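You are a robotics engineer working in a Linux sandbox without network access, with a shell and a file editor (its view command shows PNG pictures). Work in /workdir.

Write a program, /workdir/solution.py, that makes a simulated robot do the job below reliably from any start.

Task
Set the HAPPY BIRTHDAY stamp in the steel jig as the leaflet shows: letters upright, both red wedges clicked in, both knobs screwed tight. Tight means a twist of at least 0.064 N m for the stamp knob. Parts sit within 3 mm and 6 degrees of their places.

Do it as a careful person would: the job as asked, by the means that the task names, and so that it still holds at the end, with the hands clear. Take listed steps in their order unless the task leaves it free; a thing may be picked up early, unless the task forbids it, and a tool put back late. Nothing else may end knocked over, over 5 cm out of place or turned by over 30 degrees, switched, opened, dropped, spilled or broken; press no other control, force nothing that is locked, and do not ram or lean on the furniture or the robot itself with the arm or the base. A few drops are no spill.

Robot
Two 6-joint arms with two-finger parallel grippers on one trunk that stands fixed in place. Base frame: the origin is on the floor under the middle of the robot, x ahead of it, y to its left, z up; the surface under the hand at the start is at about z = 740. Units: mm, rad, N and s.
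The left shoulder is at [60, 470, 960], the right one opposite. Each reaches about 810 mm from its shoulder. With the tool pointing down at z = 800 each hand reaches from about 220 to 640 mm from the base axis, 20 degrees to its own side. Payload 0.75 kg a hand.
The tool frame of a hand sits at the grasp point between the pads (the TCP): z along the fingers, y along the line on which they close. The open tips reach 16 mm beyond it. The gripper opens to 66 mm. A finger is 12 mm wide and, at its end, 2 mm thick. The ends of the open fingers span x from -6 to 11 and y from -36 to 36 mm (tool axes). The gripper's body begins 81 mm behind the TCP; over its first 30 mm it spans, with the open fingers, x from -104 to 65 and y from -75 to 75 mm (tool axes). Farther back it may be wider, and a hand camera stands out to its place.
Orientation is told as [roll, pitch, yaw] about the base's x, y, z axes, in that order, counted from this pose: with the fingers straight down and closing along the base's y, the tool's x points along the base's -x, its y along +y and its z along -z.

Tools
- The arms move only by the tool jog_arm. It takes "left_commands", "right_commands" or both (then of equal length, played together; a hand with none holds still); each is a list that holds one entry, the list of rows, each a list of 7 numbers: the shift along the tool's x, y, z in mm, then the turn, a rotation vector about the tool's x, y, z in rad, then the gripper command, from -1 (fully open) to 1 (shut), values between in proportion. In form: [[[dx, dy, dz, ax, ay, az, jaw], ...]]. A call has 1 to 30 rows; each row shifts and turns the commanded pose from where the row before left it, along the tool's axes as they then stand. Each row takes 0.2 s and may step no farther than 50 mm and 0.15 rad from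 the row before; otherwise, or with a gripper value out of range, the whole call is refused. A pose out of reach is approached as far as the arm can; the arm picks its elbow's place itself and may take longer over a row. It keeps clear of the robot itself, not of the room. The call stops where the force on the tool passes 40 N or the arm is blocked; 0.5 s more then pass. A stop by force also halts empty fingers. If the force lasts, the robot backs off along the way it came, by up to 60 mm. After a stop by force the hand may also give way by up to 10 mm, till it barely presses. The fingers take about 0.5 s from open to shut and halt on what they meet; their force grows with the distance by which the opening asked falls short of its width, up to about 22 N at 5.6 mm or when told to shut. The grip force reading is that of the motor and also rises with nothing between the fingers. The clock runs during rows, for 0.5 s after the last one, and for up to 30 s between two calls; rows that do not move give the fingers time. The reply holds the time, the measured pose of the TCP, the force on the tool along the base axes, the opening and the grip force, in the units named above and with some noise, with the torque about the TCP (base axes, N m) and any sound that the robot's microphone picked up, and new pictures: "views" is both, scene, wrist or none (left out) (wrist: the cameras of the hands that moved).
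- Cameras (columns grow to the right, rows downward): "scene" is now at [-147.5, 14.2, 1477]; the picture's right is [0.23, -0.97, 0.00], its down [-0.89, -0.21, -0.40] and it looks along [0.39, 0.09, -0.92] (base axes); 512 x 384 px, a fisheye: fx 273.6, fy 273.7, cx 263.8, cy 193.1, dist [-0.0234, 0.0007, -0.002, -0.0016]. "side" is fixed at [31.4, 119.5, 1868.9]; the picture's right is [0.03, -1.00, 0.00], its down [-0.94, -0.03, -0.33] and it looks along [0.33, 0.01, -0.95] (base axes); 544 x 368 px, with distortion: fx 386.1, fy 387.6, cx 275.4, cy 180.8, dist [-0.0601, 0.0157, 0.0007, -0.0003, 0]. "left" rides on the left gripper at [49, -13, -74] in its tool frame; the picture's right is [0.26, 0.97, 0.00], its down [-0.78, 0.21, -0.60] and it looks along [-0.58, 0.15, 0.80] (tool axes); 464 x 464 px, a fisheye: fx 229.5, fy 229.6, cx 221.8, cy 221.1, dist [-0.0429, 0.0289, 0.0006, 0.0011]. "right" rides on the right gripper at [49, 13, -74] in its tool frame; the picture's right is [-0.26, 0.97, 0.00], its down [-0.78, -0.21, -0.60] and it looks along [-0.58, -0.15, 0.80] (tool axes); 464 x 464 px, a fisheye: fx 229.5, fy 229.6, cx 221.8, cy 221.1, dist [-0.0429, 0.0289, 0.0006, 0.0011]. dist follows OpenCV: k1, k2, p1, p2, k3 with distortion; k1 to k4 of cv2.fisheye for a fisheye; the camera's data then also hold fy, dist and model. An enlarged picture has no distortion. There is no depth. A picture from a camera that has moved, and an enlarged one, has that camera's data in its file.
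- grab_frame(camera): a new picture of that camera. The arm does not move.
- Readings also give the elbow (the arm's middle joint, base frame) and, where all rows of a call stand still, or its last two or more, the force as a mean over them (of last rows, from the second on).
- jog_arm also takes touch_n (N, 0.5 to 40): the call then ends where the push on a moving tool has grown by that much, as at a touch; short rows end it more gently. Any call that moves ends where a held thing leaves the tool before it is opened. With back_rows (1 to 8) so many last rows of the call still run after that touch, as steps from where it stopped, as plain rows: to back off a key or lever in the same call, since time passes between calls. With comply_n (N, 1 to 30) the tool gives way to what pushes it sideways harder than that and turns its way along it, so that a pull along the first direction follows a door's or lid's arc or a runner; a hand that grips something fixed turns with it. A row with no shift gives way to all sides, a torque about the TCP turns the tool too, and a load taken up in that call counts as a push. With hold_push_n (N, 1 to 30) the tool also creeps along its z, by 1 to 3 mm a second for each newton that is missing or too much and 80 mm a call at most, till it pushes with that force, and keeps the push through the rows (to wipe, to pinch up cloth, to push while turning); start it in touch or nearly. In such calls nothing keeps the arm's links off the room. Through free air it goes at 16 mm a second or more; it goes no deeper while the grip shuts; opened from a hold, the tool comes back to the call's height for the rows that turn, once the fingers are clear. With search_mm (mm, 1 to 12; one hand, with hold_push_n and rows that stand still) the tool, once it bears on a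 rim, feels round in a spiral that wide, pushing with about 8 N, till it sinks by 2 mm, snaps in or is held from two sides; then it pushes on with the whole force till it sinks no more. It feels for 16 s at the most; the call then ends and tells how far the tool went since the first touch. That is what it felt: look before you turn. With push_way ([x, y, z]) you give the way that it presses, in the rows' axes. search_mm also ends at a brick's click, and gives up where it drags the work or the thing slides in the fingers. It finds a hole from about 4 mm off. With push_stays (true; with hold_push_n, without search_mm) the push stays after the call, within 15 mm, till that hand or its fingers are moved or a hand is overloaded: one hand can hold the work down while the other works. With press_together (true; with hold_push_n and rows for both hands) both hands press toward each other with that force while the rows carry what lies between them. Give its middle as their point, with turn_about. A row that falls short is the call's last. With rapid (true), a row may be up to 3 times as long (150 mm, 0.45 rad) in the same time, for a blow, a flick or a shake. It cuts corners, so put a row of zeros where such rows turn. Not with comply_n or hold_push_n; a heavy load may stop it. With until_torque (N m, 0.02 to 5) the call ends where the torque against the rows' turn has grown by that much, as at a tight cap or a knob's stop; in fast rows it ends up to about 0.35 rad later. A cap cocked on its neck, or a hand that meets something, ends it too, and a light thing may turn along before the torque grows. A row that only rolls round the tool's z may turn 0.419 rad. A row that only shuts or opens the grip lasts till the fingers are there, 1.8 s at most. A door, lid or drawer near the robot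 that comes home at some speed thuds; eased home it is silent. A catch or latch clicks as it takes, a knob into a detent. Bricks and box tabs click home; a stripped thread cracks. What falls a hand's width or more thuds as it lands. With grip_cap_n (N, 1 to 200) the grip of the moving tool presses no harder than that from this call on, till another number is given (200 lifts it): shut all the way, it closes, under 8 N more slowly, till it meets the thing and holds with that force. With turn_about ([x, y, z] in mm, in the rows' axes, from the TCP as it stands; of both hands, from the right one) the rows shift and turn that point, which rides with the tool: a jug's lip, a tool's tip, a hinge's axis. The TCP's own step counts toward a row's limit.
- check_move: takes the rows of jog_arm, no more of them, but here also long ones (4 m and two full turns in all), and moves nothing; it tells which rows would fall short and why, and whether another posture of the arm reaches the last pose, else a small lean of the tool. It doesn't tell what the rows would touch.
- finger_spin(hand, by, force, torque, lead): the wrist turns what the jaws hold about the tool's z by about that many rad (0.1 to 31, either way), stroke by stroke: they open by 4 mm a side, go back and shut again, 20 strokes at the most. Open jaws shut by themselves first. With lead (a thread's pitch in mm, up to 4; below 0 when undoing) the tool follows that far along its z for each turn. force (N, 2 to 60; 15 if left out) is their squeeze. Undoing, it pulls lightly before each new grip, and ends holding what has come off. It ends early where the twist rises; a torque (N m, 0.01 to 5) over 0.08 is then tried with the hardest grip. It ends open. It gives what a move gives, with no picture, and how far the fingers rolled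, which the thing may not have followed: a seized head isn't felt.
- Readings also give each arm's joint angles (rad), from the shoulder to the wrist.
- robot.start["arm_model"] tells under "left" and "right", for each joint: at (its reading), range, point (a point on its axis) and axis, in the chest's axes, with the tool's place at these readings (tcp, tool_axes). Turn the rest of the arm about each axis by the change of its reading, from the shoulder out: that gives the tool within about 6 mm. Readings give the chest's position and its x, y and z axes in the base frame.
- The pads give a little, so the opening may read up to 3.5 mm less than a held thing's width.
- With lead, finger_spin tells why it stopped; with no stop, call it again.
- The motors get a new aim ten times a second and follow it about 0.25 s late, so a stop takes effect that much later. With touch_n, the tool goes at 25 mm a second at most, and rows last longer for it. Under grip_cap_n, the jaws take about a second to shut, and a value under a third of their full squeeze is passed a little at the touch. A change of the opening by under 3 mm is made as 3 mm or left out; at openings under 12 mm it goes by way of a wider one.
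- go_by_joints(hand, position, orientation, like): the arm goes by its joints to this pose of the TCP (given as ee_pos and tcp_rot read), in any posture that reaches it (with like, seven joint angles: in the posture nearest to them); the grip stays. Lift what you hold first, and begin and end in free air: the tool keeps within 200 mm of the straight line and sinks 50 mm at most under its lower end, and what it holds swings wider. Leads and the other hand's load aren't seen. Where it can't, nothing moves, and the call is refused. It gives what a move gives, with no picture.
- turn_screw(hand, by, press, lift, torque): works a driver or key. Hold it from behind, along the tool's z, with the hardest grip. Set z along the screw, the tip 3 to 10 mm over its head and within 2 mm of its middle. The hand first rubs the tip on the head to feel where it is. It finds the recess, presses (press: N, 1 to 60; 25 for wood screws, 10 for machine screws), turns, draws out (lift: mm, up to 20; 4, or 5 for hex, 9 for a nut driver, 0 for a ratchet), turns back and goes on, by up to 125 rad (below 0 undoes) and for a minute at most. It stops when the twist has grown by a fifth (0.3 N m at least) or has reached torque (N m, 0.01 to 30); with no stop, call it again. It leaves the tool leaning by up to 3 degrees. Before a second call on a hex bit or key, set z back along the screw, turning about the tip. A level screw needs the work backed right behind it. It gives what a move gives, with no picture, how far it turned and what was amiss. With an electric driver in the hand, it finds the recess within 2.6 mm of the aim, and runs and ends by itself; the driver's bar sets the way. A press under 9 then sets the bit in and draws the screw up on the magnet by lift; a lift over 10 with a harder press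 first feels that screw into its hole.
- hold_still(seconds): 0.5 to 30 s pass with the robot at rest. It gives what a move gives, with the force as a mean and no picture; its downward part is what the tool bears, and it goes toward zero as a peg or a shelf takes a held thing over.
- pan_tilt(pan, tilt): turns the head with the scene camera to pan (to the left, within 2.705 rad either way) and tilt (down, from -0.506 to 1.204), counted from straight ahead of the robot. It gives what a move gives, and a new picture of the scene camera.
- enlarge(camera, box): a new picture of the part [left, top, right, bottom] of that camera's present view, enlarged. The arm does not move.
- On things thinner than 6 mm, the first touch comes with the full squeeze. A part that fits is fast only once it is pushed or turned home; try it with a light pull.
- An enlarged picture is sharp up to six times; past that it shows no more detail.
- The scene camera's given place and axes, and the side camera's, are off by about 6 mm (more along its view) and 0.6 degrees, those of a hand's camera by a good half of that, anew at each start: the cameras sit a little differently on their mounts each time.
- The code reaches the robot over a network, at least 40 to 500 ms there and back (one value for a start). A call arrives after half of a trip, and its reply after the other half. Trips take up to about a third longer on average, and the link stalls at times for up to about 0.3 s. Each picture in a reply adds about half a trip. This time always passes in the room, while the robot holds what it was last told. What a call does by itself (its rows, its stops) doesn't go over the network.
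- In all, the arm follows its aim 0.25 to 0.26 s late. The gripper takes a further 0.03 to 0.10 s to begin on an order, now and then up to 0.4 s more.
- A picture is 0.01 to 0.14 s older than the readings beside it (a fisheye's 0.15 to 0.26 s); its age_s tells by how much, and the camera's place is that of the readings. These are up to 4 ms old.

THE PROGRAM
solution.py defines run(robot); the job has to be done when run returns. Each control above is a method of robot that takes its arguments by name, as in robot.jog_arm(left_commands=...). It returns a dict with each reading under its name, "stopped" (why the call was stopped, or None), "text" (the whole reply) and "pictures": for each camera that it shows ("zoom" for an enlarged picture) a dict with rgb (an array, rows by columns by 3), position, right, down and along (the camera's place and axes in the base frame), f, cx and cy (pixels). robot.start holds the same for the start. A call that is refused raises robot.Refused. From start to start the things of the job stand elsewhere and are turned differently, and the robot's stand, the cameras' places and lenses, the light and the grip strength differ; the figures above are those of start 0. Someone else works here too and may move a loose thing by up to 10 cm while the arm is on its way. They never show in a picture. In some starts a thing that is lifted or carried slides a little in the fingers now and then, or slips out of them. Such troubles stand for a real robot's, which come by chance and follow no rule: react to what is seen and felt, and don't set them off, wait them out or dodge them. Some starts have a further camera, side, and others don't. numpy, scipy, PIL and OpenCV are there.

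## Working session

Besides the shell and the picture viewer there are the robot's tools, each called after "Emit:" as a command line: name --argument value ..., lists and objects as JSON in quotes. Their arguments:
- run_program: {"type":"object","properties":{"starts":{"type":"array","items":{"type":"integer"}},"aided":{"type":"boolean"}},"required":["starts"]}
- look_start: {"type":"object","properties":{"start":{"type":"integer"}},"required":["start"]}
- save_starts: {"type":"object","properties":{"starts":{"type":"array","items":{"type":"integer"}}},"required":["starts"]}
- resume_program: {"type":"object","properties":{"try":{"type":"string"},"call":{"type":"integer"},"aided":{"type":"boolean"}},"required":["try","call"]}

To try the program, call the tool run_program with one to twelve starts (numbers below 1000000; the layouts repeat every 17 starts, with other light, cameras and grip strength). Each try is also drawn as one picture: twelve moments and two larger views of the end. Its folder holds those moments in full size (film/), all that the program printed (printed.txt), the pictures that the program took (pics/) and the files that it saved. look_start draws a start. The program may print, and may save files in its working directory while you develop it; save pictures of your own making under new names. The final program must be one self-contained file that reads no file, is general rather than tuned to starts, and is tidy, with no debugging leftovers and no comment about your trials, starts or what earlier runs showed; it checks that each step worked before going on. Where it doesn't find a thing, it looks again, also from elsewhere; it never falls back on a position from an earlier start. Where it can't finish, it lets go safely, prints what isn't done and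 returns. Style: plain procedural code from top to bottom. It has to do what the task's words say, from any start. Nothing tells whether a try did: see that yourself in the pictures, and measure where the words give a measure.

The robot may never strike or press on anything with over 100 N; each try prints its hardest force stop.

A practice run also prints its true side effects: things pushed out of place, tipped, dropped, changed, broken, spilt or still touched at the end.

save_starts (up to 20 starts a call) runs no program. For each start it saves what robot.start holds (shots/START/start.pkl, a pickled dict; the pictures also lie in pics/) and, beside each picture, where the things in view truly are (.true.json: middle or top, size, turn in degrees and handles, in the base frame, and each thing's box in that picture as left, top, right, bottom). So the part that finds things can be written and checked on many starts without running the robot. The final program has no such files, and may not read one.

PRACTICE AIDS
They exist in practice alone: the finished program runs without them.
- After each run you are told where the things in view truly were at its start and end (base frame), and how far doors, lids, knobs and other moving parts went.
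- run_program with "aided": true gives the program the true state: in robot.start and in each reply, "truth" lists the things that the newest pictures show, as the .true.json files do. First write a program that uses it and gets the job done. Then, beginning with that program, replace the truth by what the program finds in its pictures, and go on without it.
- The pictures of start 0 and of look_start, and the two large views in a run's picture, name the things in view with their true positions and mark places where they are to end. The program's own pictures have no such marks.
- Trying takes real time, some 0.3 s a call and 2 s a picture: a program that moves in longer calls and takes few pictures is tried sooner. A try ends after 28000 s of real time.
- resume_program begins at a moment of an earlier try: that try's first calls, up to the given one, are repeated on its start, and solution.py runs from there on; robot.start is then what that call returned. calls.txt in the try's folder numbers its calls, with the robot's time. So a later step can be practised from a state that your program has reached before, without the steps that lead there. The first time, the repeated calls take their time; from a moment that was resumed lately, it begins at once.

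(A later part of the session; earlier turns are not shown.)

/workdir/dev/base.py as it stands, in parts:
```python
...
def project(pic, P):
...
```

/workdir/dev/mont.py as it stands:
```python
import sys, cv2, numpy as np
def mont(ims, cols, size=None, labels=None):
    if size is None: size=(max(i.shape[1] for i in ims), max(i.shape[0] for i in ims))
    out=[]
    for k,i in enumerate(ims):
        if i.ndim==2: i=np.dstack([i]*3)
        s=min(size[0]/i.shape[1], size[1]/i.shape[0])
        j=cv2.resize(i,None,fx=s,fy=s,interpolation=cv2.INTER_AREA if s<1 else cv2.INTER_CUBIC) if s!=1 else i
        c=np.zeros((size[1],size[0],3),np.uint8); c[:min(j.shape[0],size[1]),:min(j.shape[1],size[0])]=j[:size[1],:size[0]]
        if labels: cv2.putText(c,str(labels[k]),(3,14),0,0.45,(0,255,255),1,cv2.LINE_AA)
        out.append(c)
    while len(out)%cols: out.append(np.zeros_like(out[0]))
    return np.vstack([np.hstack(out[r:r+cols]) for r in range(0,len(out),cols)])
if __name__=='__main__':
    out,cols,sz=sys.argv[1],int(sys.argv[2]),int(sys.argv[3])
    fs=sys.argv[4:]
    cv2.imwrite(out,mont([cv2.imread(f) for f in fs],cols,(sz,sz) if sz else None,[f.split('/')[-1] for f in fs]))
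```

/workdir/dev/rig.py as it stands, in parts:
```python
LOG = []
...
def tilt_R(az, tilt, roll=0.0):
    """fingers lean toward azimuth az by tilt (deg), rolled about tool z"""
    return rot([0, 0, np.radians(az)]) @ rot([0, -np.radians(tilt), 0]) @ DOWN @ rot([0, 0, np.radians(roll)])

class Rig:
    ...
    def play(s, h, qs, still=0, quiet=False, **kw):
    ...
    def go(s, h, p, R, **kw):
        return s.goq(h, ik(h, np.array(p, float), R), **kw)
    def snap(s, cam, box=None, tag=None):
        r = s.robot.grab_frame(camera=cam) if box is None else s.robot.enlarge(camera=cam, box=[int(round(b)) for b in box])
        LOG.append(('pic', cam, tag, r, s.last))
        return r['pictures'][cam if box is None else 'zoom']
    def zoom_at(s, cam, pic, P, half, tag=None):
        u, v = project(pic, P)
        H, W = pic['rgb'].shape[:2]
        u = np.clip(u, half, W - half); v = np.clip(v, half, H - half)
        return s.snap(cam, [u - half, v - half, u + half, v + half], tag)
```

```bash
cd /workdir && python3 dev/mont.py pics/a.png 4 400 $(ls runs/006_start0/pics/*zoom*.png | head -20); ls runs/007_start0/pics | head -30
```

```text
000_left.json
000_left.png
000_right.json
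000_right.png
000_scene.json
000_scene.png
000_side.json
000_side.png
003_scene.json
003_scene.png
004_zoom.json
004_zoom.png
005_zoom.json
005_zoom.png
006_zoom.json
006_zoom.png
007_zoom.json
007_zoom.png
008_zoom.json
008_zoom.png
009_zoom.json
009_zoom.png
011_right.json
011_right.png
014_right.json
014_right.png
015_zoom.json
015_zoom.png
017_right.json
017_right.png
```

```bash
cd /workdir && python3 dev/mont.py pics/a.png 3 512 runs/007_start0/pics/00[4-9]_zoom.png && python3 dev/mont.py pics/b.png 4 380 $(ls runs/006_start0/pics/*zoom*.png | head -9) $(ls runs/005_start0/pics/*zoom*.png | head -3)
```

```text
(no output)
```

View /workdir/pics/a.png

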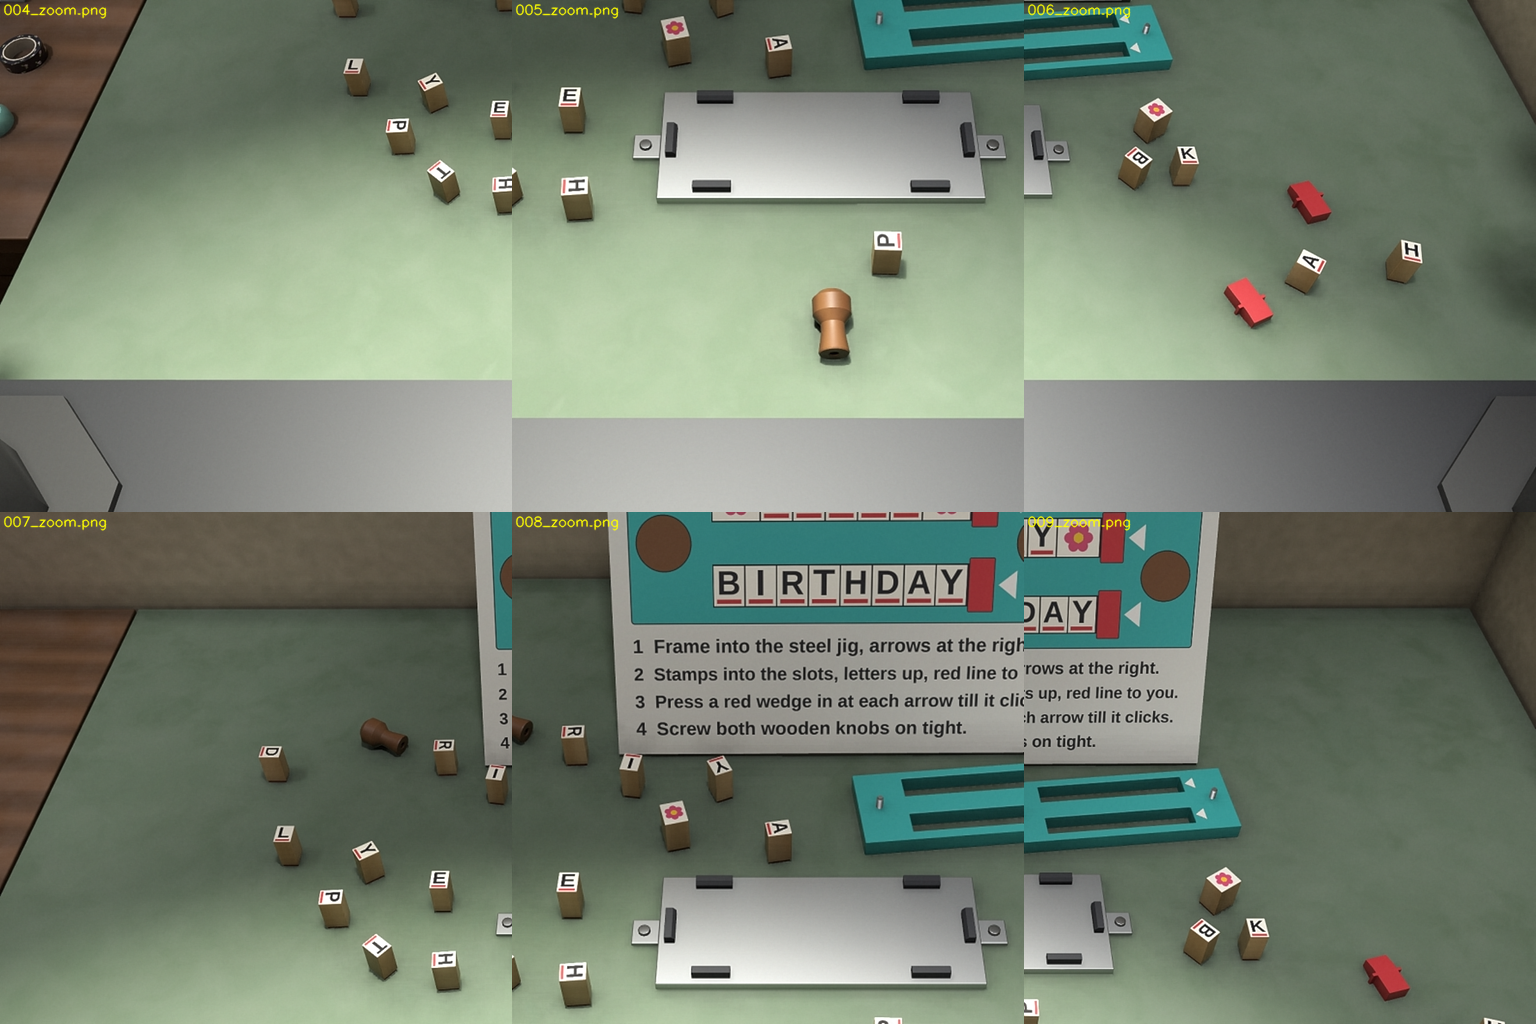

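View /workdir/pics/b.png

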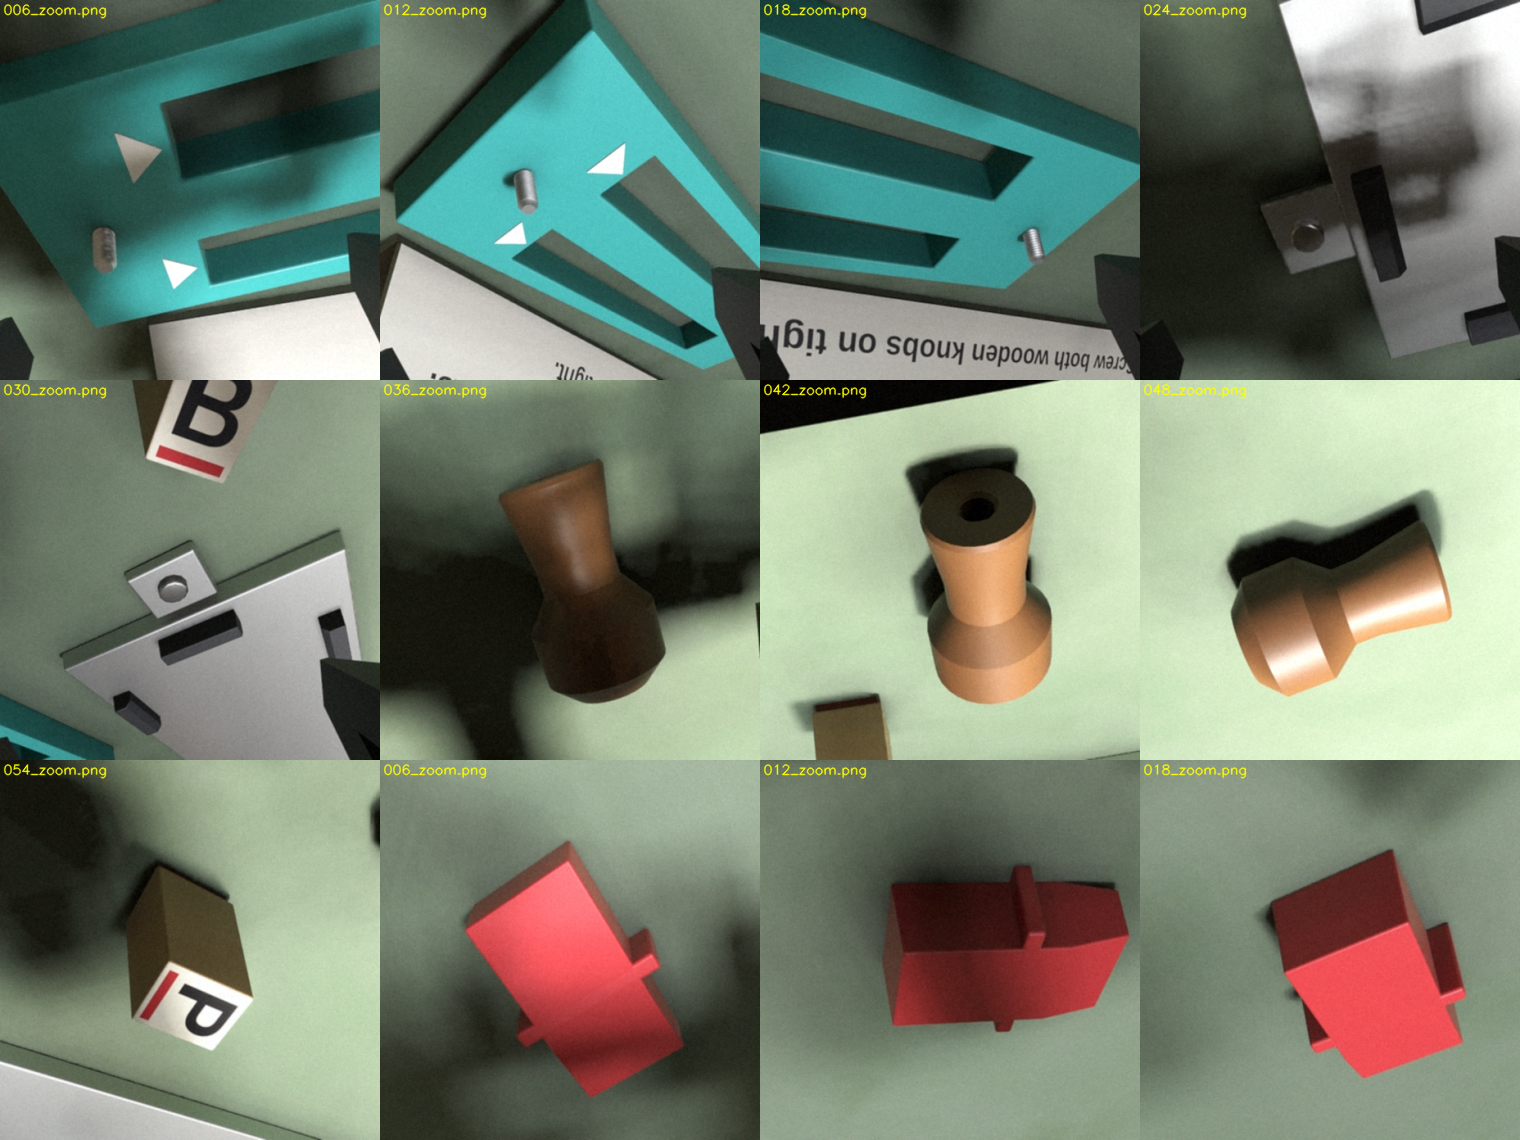

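```bash
cd /workdir && cat > dev/explore6.py <<'E'

def run(robot):
    np.set_printoptions(suppress=True, linewidth=200)
    g = Rig(robot)
    truth = robot.start.get('truth')
    for h, s in (('left', 1), ('right', -1)):
        g.go(h, [250, s*520, 1000], tilt_R(0, 0), quiet=True)
    r = robot.pan_tilt(pan=0, tilt=0.87)
    sc = r['pictures']['scene']; LOG.append(('pic', 'scene', 'full', r, r))
    for x in (350, 640):
        for y in (330, 0, -330):
            u = project(sc, [x, y, 760]); 
            c = project(sc, [[x + a*150, y + b*180, 760] for a in (-1, 1) for b in (-1, 1)])
            lo, hi = c.min(0), c.max(0); half = (hi - lo).max()/2; u = (lo + hi)/2
            g.snap('scene', [*(u - half), *(u + half)], 'tile')
    g.zoom_at('scene', sc, [720, -30, 870], 110, 'leaflet')
    for h, s in (('right', -1), ('left', 1)):
        g.go(h, [380, s*330, 880], tilt_R(-s*30, 0), quiet=True)
        for jaw in (-1, -0.3, 0.4):
            g.jaw[h] = jaw
            r = g.play(h, [], still=4, quiet=True)
            if jaw == -1: g.snap(h, tag='fingers')
            g.snap(h, [110, 70, 334, 294], tag='fingers')
        g.jaw[h] = -1
        g.go(h, [250, s*520, 1000], tilt_R(0, 0), quiet=True)
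    pickle.dump((truth, LOG), open('log.pkl', 'wb'))
E
cat dev/base.py dev/rig.py dev/explore6.py > solution.py
```

```text
(no output)
```

Emit:
run_program --starts '[17,18,19,20,21,22,23,24,25]' --aided true

```text
start 17: the program ran to its end; ended at 27 s after 28 calls; force stops 0; side effects: none; picture: runs/008_start17/film.png
truly, at the start (base frame, mm): stamp frame middle [587.0, -183.0, 754.0], turned -84.0 degrees; flower stamp middle [552.0, 87.0, 758.0], turned 15.0 degrees; letter h stamp middle [320.0, -451.0, 758.0], turned -106.0 degrees; letter a stamp middle [310.0, -364.0, 758.0], turned -36.0 degrees; letter p stamp middle [341.0, -79.0, 758.0], turned -2.0 degrees; letter p stamp middle [457.0, 260.0, 758.0], turned -176.0 degrees; letter y stamp middle [511.0, 238.0, 758.0], turned -146.0 degrees; flower stamp middle [476.0, -264.0, 758.0], turned 123.0 degrees; letter b stamp middle [419.0, -237.0, 758.0], turned 132.0 degrees; letter i stamp middle [612.0, 127.0, 758.0], turned 81.0 degrees; letter r stamp middle [651.0, 182.0, 758.0], turned -177.0 degrees; letter t stamp middle [404.0, 212.0, 758.0], turned 139.0 degrees; letter h stamp middle [390.0, 154.0, 758.0], turned -175.0 degrees; letter d stamp middle [642.0, 353.0, 758.0], turned 180.0 degrees; letter a stamp middle [535.0, -1.0, 758.0], turned -170.0 degrees; letter y stamp middle [608.0, 50.0, 758.0], turned 114.0 degrees
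truly, at the end (base frame, mm): stamp frame middle [587.0, -183.0, 754.0], turned -84.0 degrees; flower stamp middle [552.0, 87.0, 758.0], turned 15.0 degrees; letter h stamp middle [320.0, -451.0, 758.0], turned -106.0 degrees; letter a stamp middle [310.0, -364.0, 758.0], turned -36.0 degrees; letter p stamp middle [341.0, -79.0, 758.0], turned -2.0 degrees; letter p stamp middle [457.0, 260.0, 758.0], turned -176.0 degrees; letter y stamp middle [511.0, 238.0, 758.0], turned -146.0 degrees; flower stamp middle [476.0, -264.0, 758.0], turned 123.0 degrees; letter b stamp middle [419.0, -237.0, 758.0], turned 132.0 degrees; letter i stamp middle [612.0, 127.0, 758.0], turned 81.0 degrees; letter r stamp middle [651.0, 182.0, 758.0], turned -177.0 degrees; letter t stamp middle [404.0, 212.0, 758.0], turned 139.0 degrees; letter h stamp middle [390.0, 154.0, 758.0], turned -175.0 degrees; letter d stamp middle [642.0, 353.0, 758.0], turned 180.0 degrees; letter a stamp middle [535.0, -1.0, 758.0], turned -170.0 degrees; letter y stamp middle [608.0, 50.0, 758.0], turned 114.0 degrees

start 18: the program ran to its end; ended at 35 s after 28 calls; force stops 0; side effects: none; picture: runs/008_start18/film.png
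truly, at the start (base frame, mm): stamp frame middle [708.0, -394.0, 754.0], turned 169.0 degrees; flower stamp middle [557.0, 21.0, 758.0], turned -134.0 degrees; letter h stamp middle [318.0, 57.0, 758.0], turned 23.0 degrees; letter a stamp middle [534.0, -59.0, 758.0], turned 4.0 degrees; letter p stamp middle [565.0, 69.0, 758.0], turned 3.0 degrees; letter p stamp middle [384.0, 74.0, 758.0], turned -133.0 degrees; letter y stamp middle [615.0, 307.0, 758.0], turned 155.0 degrees; flower stamp middle [337.0, -359.0, 758.0], turned 55.0 degrees; letter b stamp middle [610.0, -201.0, 758.0], turned -135.0 degrees; letter i stamp middle [337.0, 172.0, 758.0], turned -41.0 degrees; letter r stamp middle [388.0, 255.0, 758.0], turned 89.0 degrees; letter t stamp middle [428.0, 288.0, 758.0], turned 75.0 degrees; letter h stamp middle [344.0, 428.0, 758.0], turned 141.0 degrees; letter d stamp middle [585.0, 363.0, 758.0], turned 112.0 degrees; letter a stamp middle [514.0, 131.0, 758.0], turned -34.0 degrees; letter y stamp middle [520.0, 87.0, 758.0], turned -153.0 degrees
truly, at the end (base frame, mm): stamp frame middle [708.0, -394.0, 754.0], turned 169.0 degrees; flower stamp middle [557.0, 21.0, 758.0], turned -134.0 degrees; letter h stamp middle [318.0, 57.0, 758.0], turned 23.0 degrees; letter a stamp middle [534.0, -59.0, 758.0], turned 4.0 degrees; letter p stamp middle [565.0, 69.0, 758.0], turned 3.0 degrees; letter p stamp middle [384.0, 74.0, 758.0], turned -133.0 degrees; letter y stamp middle [615.0, 307.0, 758.0], turned 155.0 degrees; flower stamp middle [337.0, -359.0, 758.0], turned 55.0 degrees; letter b stamp middle [610.0, -201.0, 758.0], turned -135.0 degrees; letter i stamp middle [337.0, 172.0, 758.0], turned -41.0 degrees; letter r stamp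 middle [388.0, 255.0, 758.0], turned 89.0 degrees; letter t stamp middle [428.0, 288.0, 758.0], turned 75.0 degrees; letter h stamp middle [344.0, 428.0, 758.0], turned 141.0 degrees; letter d stamp middle [585.0, 363.0, 758.0], turned 112.0 degrees; letter a stamp middle [514.0, 131.0, 758.0], turned -34.0 degrees; letter y stamp middle [520.0, 87.0, 758.0], turned -153.0 degrees

start 19: the program ran to its end; ended at 32 s after 28 calls; force stops 0; side effects: none; picture: runs/008_start19/film.png
truly, at the start (base frame, mm): stamp frame middle [286.0, -66.0, 754.0], turned 89.0 degrees; flower stamp middle [552.0, 401.0, 758.0], turned -178.0 degrees; letter h stamp middle [474.0, -254.0, 758.0], turned -151.0 degrees; letter a stamp middle [514.0, -206.0, 758.0], turned 161.0 degrees; letter p stamp middle [316.0, 138.0, 758.0], turned 150.0 degrees; letter p stamp middle [575.0, 259.0, 758.0], turned 165.0 degrees; letter y stamp middle [520.0, 6.0, 758.0], turned 162.0 degrees; flower stamp middle [369.0, -324.0, 758.0], turned 67.0 degrees; letter b stamp middle [423.0, -319.0, 758.0], turned -124.0 degrees; letter i stamp middle [630.0, 250.0, 758.0], turned -159.0 degrees; letter r stamp middle [438.0, 289.0, 758.0], turned -3.0 degrees; letter t stamp middle [346.0, 278.0, 758.0], turned 30.0 degrees; letter h stamp middle [552.0, -98.0, 758.0], turned 143.0 degrees; letter d stamp middle [618.0, 113.0, 758.0], turned -124.0 degrees; letter a stamp middle [498.0, -412.0, 758.0], turned -137.0 degrees; letter y stamp middle [571.0, 99.0, 758.0], turned 54.0 degrees
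truly, at the end (base frame, mm): stamp frame middle [286.0, -66.0, 754.0], turned 89.0 degrees; flower stamp middle [552.0, 401.0, 758.0], turned -178.0 degrees; letter h stamp middle [474.0, -254.0, 758.0], turned -151.0 degrees; letter a stamp middle [514.0, -206.0, 758.0], turned 161.0 degrees; letter p stamp middle [316.0, 138.0, 758.0], turned 150.0 degrees; letter p stamp middle [575.0, 259.0, 758.0], turned 165.0 degrees; letter y stamp middle [520.0, 6.0, 758.0], turned 162.0 degrees; flower stamp middle [369.0, -324.0, 758.0], turned 67.0 degrees; letter b stamp middle [423.0, -319.0, 758.0], turned -124.0 degrees; letter i stamp middle [630.0, 250.0, 758.0], turned -159.0 degrees; letter r stamp middle [438.0, 289.0, 758.0], turned -3.0 degrees; letter t stamp middle [346.0, 278.0, 758.0], turned 30.0 degrees; letter h stamp middle [552.0, -98.0, 758.0], turned 143.0 degrees; letter d stamp middle [618.0, 113.0, 758.0], turned -124.0 degrees; letter a stamp middle [498.0, -412.0, 758.0], turned -137.0 degrees; letter y stamp middle [571.0, 99.0, 758.0], turned 54.0 degrees

start 20: the program ran to its end; ended at 47 s after 28 calls; force stops 0; side effects: none; picture: runs/008_start20/film.png
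truly, at the start (base frame, mm): stamp frame middle [616.0, -329.0, 754.0], turned -98.0 degrees; flower stamp middle [652.0, 257.0, 758.0], turned 88.0 degrees; letter h stamp middle [289.0, -391.0, 758.0], turned 62.0 degrees; letter a stamp middle [517.0, -53.0, 758.0], turned 14.0 degrees; letter p stamp middle [612.0, 357.0, 758.0], turned -153.0 degrees; letter p stamp middle [714.0, 210.0, 758.0], turned -100.0 degrees; letter y stamp middle [394.0, 369.0, 758.0], turned -47.0 degrees; flower stamp middle [558.0, -108.0, 758.0], turned 162.0 degrees; letter b stamp middle [469.0, -447.0, 758.0], turned 154.0 degrees; letter i stamp middle [360.0, 102.0, 758.0], turned 82.0 degrees; letter r stamp middle [241.0, 188.0, 758.0], turned 118.0 degrees; letter t stamp middle [420.0, 196.0, 758.0], turned -26.0 degrees; letter h stamp middle [388.0, 12.0, 758.0], turned -173.0 degrees; letter d stamp middle [277.0, 55.0, 758.0], turned -139.0 degrees; letter a stamp middle [574.0, 57.0, 758.0], turned 129.0 degrees; letter y stamp middle [517.0, 109.0, 758.0], turned -132.0 degrees
truly, at the end (base frame, mm): stamp frame middle [616.0, -329.0, 754.0], turned -98.0 degrees; flower stamp middle [652.0, 257.0, 758.0], turned 88.0 degrees; letter h stamp middle [289.0, -391.0, 758.0], turned 62.0 degrees; letter a stamp middle [517.0, -53.0, 758.0], turned 14.0 degrees; letter p stamp middle [612.0, 357.0, 758.0], turned -153.0 degrees; letter p stamp middle [714.0, 210.0, 758.0], turned -100.0 degrees; letter y stamp middle [394.0, 369.0, 758.0], turned -47.0 degrees; flower stamp middle [558.0, -108.0, 758.0], turned 162.0 degrees; letter b stamp middle [469.0, -447.0, 758.0], turned 154.0 degrees; letter i stamp middle [360.0, 102.0, 758.0], turned 82.0 degrees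; letter r stamp middle [241.0, 188.0, 758.0], turned 118.0 degrees; letter t stamp middle [420.0, 196.0, 758.0], turned -26.0 degrees; letter h stamp middle [388.0, 12.0, 758.0], turned -173.0 degrees; letter d stamp middle [277.0, 55.0, 758.0], turned -139.0 degrees; letter a stamp middle [574.0, 57.0, 758.0], turned 129.0 degrees; letter y stamp middle [517.0, 109.0, 758.0], turned -132.0 degrees

start 21: the program ran to its end; ended at 43 s after 28 calls; force stops 0; side effects: none; picture: runs/008_start21/film.png
truly, at the start (base frame, mm): stamp frame middle [566.0, -490.0, 754.0], turned 3.0 degrees; flower stamp middle [299.0, -3.0, 758.0], turned -117.0 degrees; letter h stamp middle [485.0, -260.0, 758.0], turned 138.0 degrees; letter a stamp middle [494.0, -395.0, 758.0], turned -164.0 degrees; letter p stamp middle [404.0, 86.0, 758.0], turned -72.0 degrees; letter p stamp middle [319.0, -47.0, 758.0], turned -61.0 degrees; letter y stamp middle [347.0, -102.0, 758.0], turned 170.0 degrees; flower stamp middle [549.0, -185.0, 758.0], turned 95.0 degrees; letter b stamp middle [427.0, -276.0, 758.0], turned 22.0 degrees; letter i stamp middle [552.0, -132.0, 758.0], turned -8.0 degrees; letter r stamp middle [430.0, 296.0, 758.0], turned 70.0 degrees; letter t stamp middle [584.0, 75.0, 758.0], turned -55.0 degrees; letter h stamp middle [539.0, 316.0, 758.0], turned -86.0 degrees; letter d stamp middle [511.0, 356.0, 758.0], turned 12.0 degrees; letter a stamp middle [389.0, -218.0, 758.0], turned 116.0 degrees; letter y stamp middle [398.0, 213.0, 758.0], turned 48.0 degrees
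truly, at the end (base frame, mm): stamp frame middle [566.0, -490.0, 754.0], turned 3.0 degrees; flower stamp middle [299.0, -3.0, 758.0], turned -117.0 degrees; letter h stamp middle [485.0, -260.0, 758.0], turned 138.0 degrees; letter a stamp middle [494.0, -395.0, 758.0], turned -164.0 degrees; letter p stamp middle [404.0, 86.0, 758.0], turned -72.0 degrees; letter p stamp middle [319.0, -47.0, 758.0], turned -61.0 degrees; letter y stamp middle [347.0, -102.0, 758.0], turned 170.0 degrees; flower stamp middle [549.0, -185.0, 758.0], turned 95.0 degrees; letter b stamp middle [427.0, -276.0, 758.0], turned 22.0 degrees; letter i stamp middle [552.0, -132.0, 758.0], turned -8.0 degrees; letter r stamp middle [430.0, 296.0, 758.0], turned 70.0 degrees; letter t stamp middle [584.0, 75.0, 758.0], turned -55.0 degrees; letter h stamp middle [539.0, 316.0, 758.0], turned -86.0 degrees; letter d stamp middle [511.0, 356.0, 758.0], turned 12.0 degrees; letter a stamp middle [389.0, -218.0, 758.0], turned 116.0 degrees; letter y stamp middle [398.0, 213.0, 758.0], turned 48.0 degrees

start 22: the program ran to its end; ended at 31 s after 28 calls; force stops 0; side effects: none; picture: runs/008_start22/film.png
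truly, at the start (base frame, mm): stamp frame middle [543.0, -333.0, 754.0], turned -118.0 degrees; flower stamp middle [453.0, 225.0, 758.0], turned 113.0 degrees; letter h stamp middle [567.0, 10.0, 758.0], turned 48.0 degrees; letter a stamp middle [411.0, -345.0, 758.0], turned 89.0 degrees; letter p stamp middle [353.0, 381.0, 758.0], turned 8.0 degrees; letter p stamp middle [450.0, 374.0, 758.0], turned -108.0 degrees; letter y stamp middle [630.0, -44.0, 758.0], turned -3.0 degrees; flower stamp middle [322.0, -82.0, 758.0], turned 170.0 degrees; letter b stamp middle [392.0, -415.0, 758.0], turned -100.0 degrees; letter i stamp middle [358.0, -19.0, 758.0], turned 156.0 degrees; letter r stamp middle [526.0, 66.0, 758.0], turned 141.0 degrees; letter t stamp middle [564.0, 260.0, 758.0], turned -61.0 degrees; letter h stamp middle [620.0, 285.0, 758.0], turned -166.0 degrees; letter d stamp middle [351.0, 44.0, 758.0], turned 93.0 degrees; letter a stamp middle [565.0, -175.0, 758.0], turned 19.0 degrees; letter y stamp middle [631.0, 221.0, 758.0], turned 25.0 degrees
truly, at the end (base frame, mm): stamp frame middle [543.0, -333.0, 754.0], turned -118.0 degrees; flower stamp middle [453.0, 225.0, 758.0], turned 113.0 degrees; letter h stamp middle [567.0, 10.0, 758.0], turned 48.0 degrees; letter a stamp middle [411.0, -345.0, 758.0], turned 89.0 degrees; letter p stamp middle [353.0, 381.0, 758.0], turned 8.0 degrees; letter p stamp middle [450.0, 374.0, 758.0], turned -108.0 degrees; letter y stamp middle [630.0, -44.0, 758.0], turned -3.0 degrees; flower stamp middle [322.0, -82.0, 758.0], turned 170.0 degrees; letter b stamp middle [392.0, -415.0, 758.0], turned -100.0 degrees; letter i stamp middle [358.0, -19.0, 758.0], turned 156.0 degrees; letter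 r stamp middle [526.0, 66.0, 758.0], turned 141.0 degrees; letter t stamp middle [564.0, 260.0, 758.0], turned -61.0 degrees; letter h stamp middle [620.0, 285.0, 758.0], turned -166.0 degrees; letter d stamp middle [351.0, 44.0, 758.0], turned 93.0 degrees; letter a stamp middle [565.0, -175.0, 758.0], turned 19.0 degrees; letter y stamp middle [631.0, 221.0, 758.0], turned 25.0 degrees

start 23: the program ran to its end; ended at 33 s after 28 calls; force stops 0; side effects: none; picture: runs/008_start23/film.png
truly, at the start (base frame, mm): stamp frame middle [574.0, -348.0, 754.0], turned -42.0 degrees; flower stamp middle [267.0, -90.0, 758.0], turned 105.0 degrees; letter h stamp middle [550.0, -139.0, 758.0], turned 7.0 degrees; letter a stamp middle [353.0, 59.0, 758.0], turned -10.0 degrees; letter p stamp middle [624.0, 280.0, 758.0], turned 105.0 degrees; letter p stamp middle [575.0, 215.0, 758.0], turned -54.0 degrees; letter y stamp middle [425.0, 401.0, 758.0], turned 54.0 degrees; flower stamp middle [321.0, -206.0, 758.0], turned -123.0 degrees; letter b stamp middle [404.0, -460.0, 758.0], turned -50.0 degrees; letter i stamp middle [268.0, 200.0, 758.0], turned -103.0 degrees; letter r stamp middle [424.0, 106.0, 758.0], turned 106.0 degrees; letter t stamp middle [519.0, 93.0, 758.0], turned -135.0 degrees; letter h stamp middle [561.0, 26.0, 758.0], turned -134.0 degrees; letter d stamp middle [341.0, 190.0, 758.0], turned 150.0 degrees; letter a stamp middle [376.0, -10.0, 758.0], turned 71.0 degrees; letter y stamp middle [609.0, -27.0, 758.0], turned 80.0 degrees
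truly, at the end (base frame, mm): stamp frame middle [574.0, -348.0, 754.0], turned -42.0 degrees; flower stamp middle [267.0, -90.0, 758.0], turned 105.0 degrees; letter h stamp middle [550.0, -139.0, 758.0], turned 7.0 degrees; letter a stamp middle [353.0, 59.0, 758.0], turned -10.0 degrees; letter p stamp middle [624.0, 280.0, 758.0], turned 105.0 degrees; letter p stamp middle [575.0, 215.0, 758.0], turned -54.0 degrees; letter y stamp middle [425.0, 401.0, 758.0], turned 54.0 degrees; flower stamp middle [321.0, -206.0, 758.0], turned -123.0 degrees; letter b stamp middle [404.0, -460.0, 758.0], turned -50.0 degrees; letter i stamp middle [268.0, 200.0, 758.0], turned -103.0 degrees; letter r stamp middle [424.0, 106.0, 758.0], turned 106.0 degrees; letter t stamp middle [519.0, 93.0, 758.0], turned -135.0 degrees; letter h stamp middle [561.0, 26.0, 758.0], turned -134.0 degrees; letter d stamp middle [341.0, 190.0, 758.0], turned 150.0 degrees; letter a stamp middle [376.0, -10.0, 758.0], turned 71.0 degrees; letter y stamp middle [609.0, -27.0, 758.0], turned 80.0 degrees

start 24: the program ran to its end; ended at 31 s after 28 calls; force stops 0; side effects: none; picture: runs/008_start24/film.png
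truly, at the start (base frame, mm): stamp frame middle [615.0, -313.0, 754.0], turned -80.0 degrees; flower stamp middle [491.0, 277.0, 758.0], turned -102.0 degrees; letter h stamp middle [397.0, -423.0, 758.0], turned 137.0 degrees; letter a stamp middle [416.0, -333.0, 758.0], turned 161.0 degrees; letter p stamp middle [351.0, 17.0, 758.0], turned 141.0 degrees; letter p stamp middle [577.0, 239.0, 758.0], turned -8.0 degrees; letter y stamp middle [590.0, 193.0, 758.0], turned 80.0 degrees; flower stamp middle [513.0, -383.0, 758.0], turned 104.0 degrees; letter b stamp middle [470.0, -339.0, 758.0], turned 110.0 degrees; letter i stamp middle [472.0, 330.0, 758.0], turned 115.0 degrees; letter r stamp middle [463.0, 213.0, 758.0], turned 57.0 degrees; letter t stamp middle [364.0, -74.0, 758.0], turned -88.0 degrees; letter h stamp middle [577.0, 16.0, 758.0], turned -140.0 degrees; letter d stamp middle [641.0, -22.0, 758.0], turned 132.0 degrees; letter a stamp middle [650.0, -85.0, 758.0], turned 7.0 degrees; letter y stamp middle [431.0, 110.0, 758.0], turned 98.0 degrees
truly, at the end (base frame, mm): stamp frame middle [615.0, -313.0, 754.0], turned -80.0 degrees; flower stamp middle [491.0, 277.0, 758.0], turned -102.0 degrees; letter h stamp middle [397.0, -423.0, 758.0], turned 137.0 degrees; letter a stamp middle [416.0, -333.0, 758.0], turned 161.0 degrees; letter p stamp middle [351.0, 17.0, 758.0], turned 141.0 degrees; letter p stamp middle [577.0, 239.0, 758.0], turned -8.0 degrees; letter y stamp middle [590.0, 193.0, 758.0], turned 80.0 degrees; flower stamp middle [513.0, -383.0, 758.0], turned 104.0 degrees; letter b stamp middle [470.0, -339.0, 758.0], turned 110.0 degrees; letter i stamp middle [472.0, 330.0, 758.0], turned 115.0 degrees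; letter r stamp middle [463.0, 213.0, 758.0], turned 57.0 degrees; letter t stamp middle [364.0, -74.0, 758.0], turned -88.0 degrees; letter h stamp middle [577.0, 16.0, 758.0], turned -140.0 degrees; letter d stamp middle [641.0, -22.0, 758.0], turned 132.0 degrees; letter a stamp middle [650.0, -85.0, 758.0], turned 7.0 degrees; letter y stamp middle [431.0, 110.0, 758.0], turned 98.0 degrees

start 25: the program ran to its end; ended at 35 s after 28 calls; force stops 0; side effects: none; picture: runs/008_start25/film.png
truly, at the start (base frame, mm): stamp frame middle [738.0, -458.0, 754.0], turned -19.0 degrees; flower stamp middle [412.0, 47.0, 758.0], turned -71.0 degrees; letter h stamp middle [424.0, -336.0, 758.0], turned 29.0 degrees; letter a stamp middle [632.0, -257.0, 758.0], turned 14.0 degrees; letter p stamp middle [380.0, 331.0, 758.0], turned 19.0 degrees; letter p stamp middle [625.0, 263.0, 758.0], turned -1.0 degrees; letter y stamp middle [465.0, 157.0, 758.0], turned -93.0 degrees; flower stamp middle [524.0, -206.0, 758.0], turned -26.0 degrees; letter b stamp middle [564.0, 4.0, 758.0], turned 90.0 degrees; letter i stamp middle [280.0, -7.0, 758.0], turned 146.0 degrees; letter r stamp middle [565.0, 80.0, 758.0], turned 179.0 degrees; letter t stamp middle [461.0, 262.0, 758.0], turned -137.0 degrees; letter h stamp middle [630.0, -138.0, 758.0], turned -9.0 degrees; letter d stamp middle [519.0, 125.0, 758.0], turned -30.0 degrees; letter a stamp middle [337.0, -78.0, 758.0], turned 13.0 degrees; letter y stamp middle [279.0, 124.0, 758.0], turned -83.0 degrees
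truly, at the end (base frame, mm): stamp frame middle [738.0, -458.0, 754.0], turned -19.0 degrees; flower stamp middle [412.0, 47.0, 758.0], turned -71.0 degrees; letter h stamp middle [424.0, -336.0, 758.0], turned 29.0 degrees; letter a stamp middle [632.0, -257.0, 758.0], turned 14.0 degrees; letter p stamp middle [380.0, 331.0, 758.0], turned 19.0 degrees; letter p stamp middle [625.0, 263.0, 758.0], turned -1.0 degrees; letter y stamp middle [465.0, 157.0, 758.0], turned -93.0 degrees; flower stamp middle [524.0, -206.0, 758.0], turned -26.0 degrees; letter b stamp middle [564.0, 4.0, 758.0], turned 90.0 degrees; letter i stamp middle [280.0, -7.0, 758.0], turned 146.0 degrees; letter r stamp middle [565.0, 80.0, 758.0], turned 179.0 degrees; letter t stamp middle [461.0, 262.0, 758.0], turned -137.0 degrees; letter h stamp middle [630.0, -138.0, 758.0], turned -9.0 degrees; letter d stamp middle [519.0, 125.0, 758.0], turned -30.0 degrees; letter a stamp middle [337.0, -78.0, 758.0], turned 13.0 degrees; letter y stamp middle [279.0, 124.0, 758.0], turned -83.0 degrees
```

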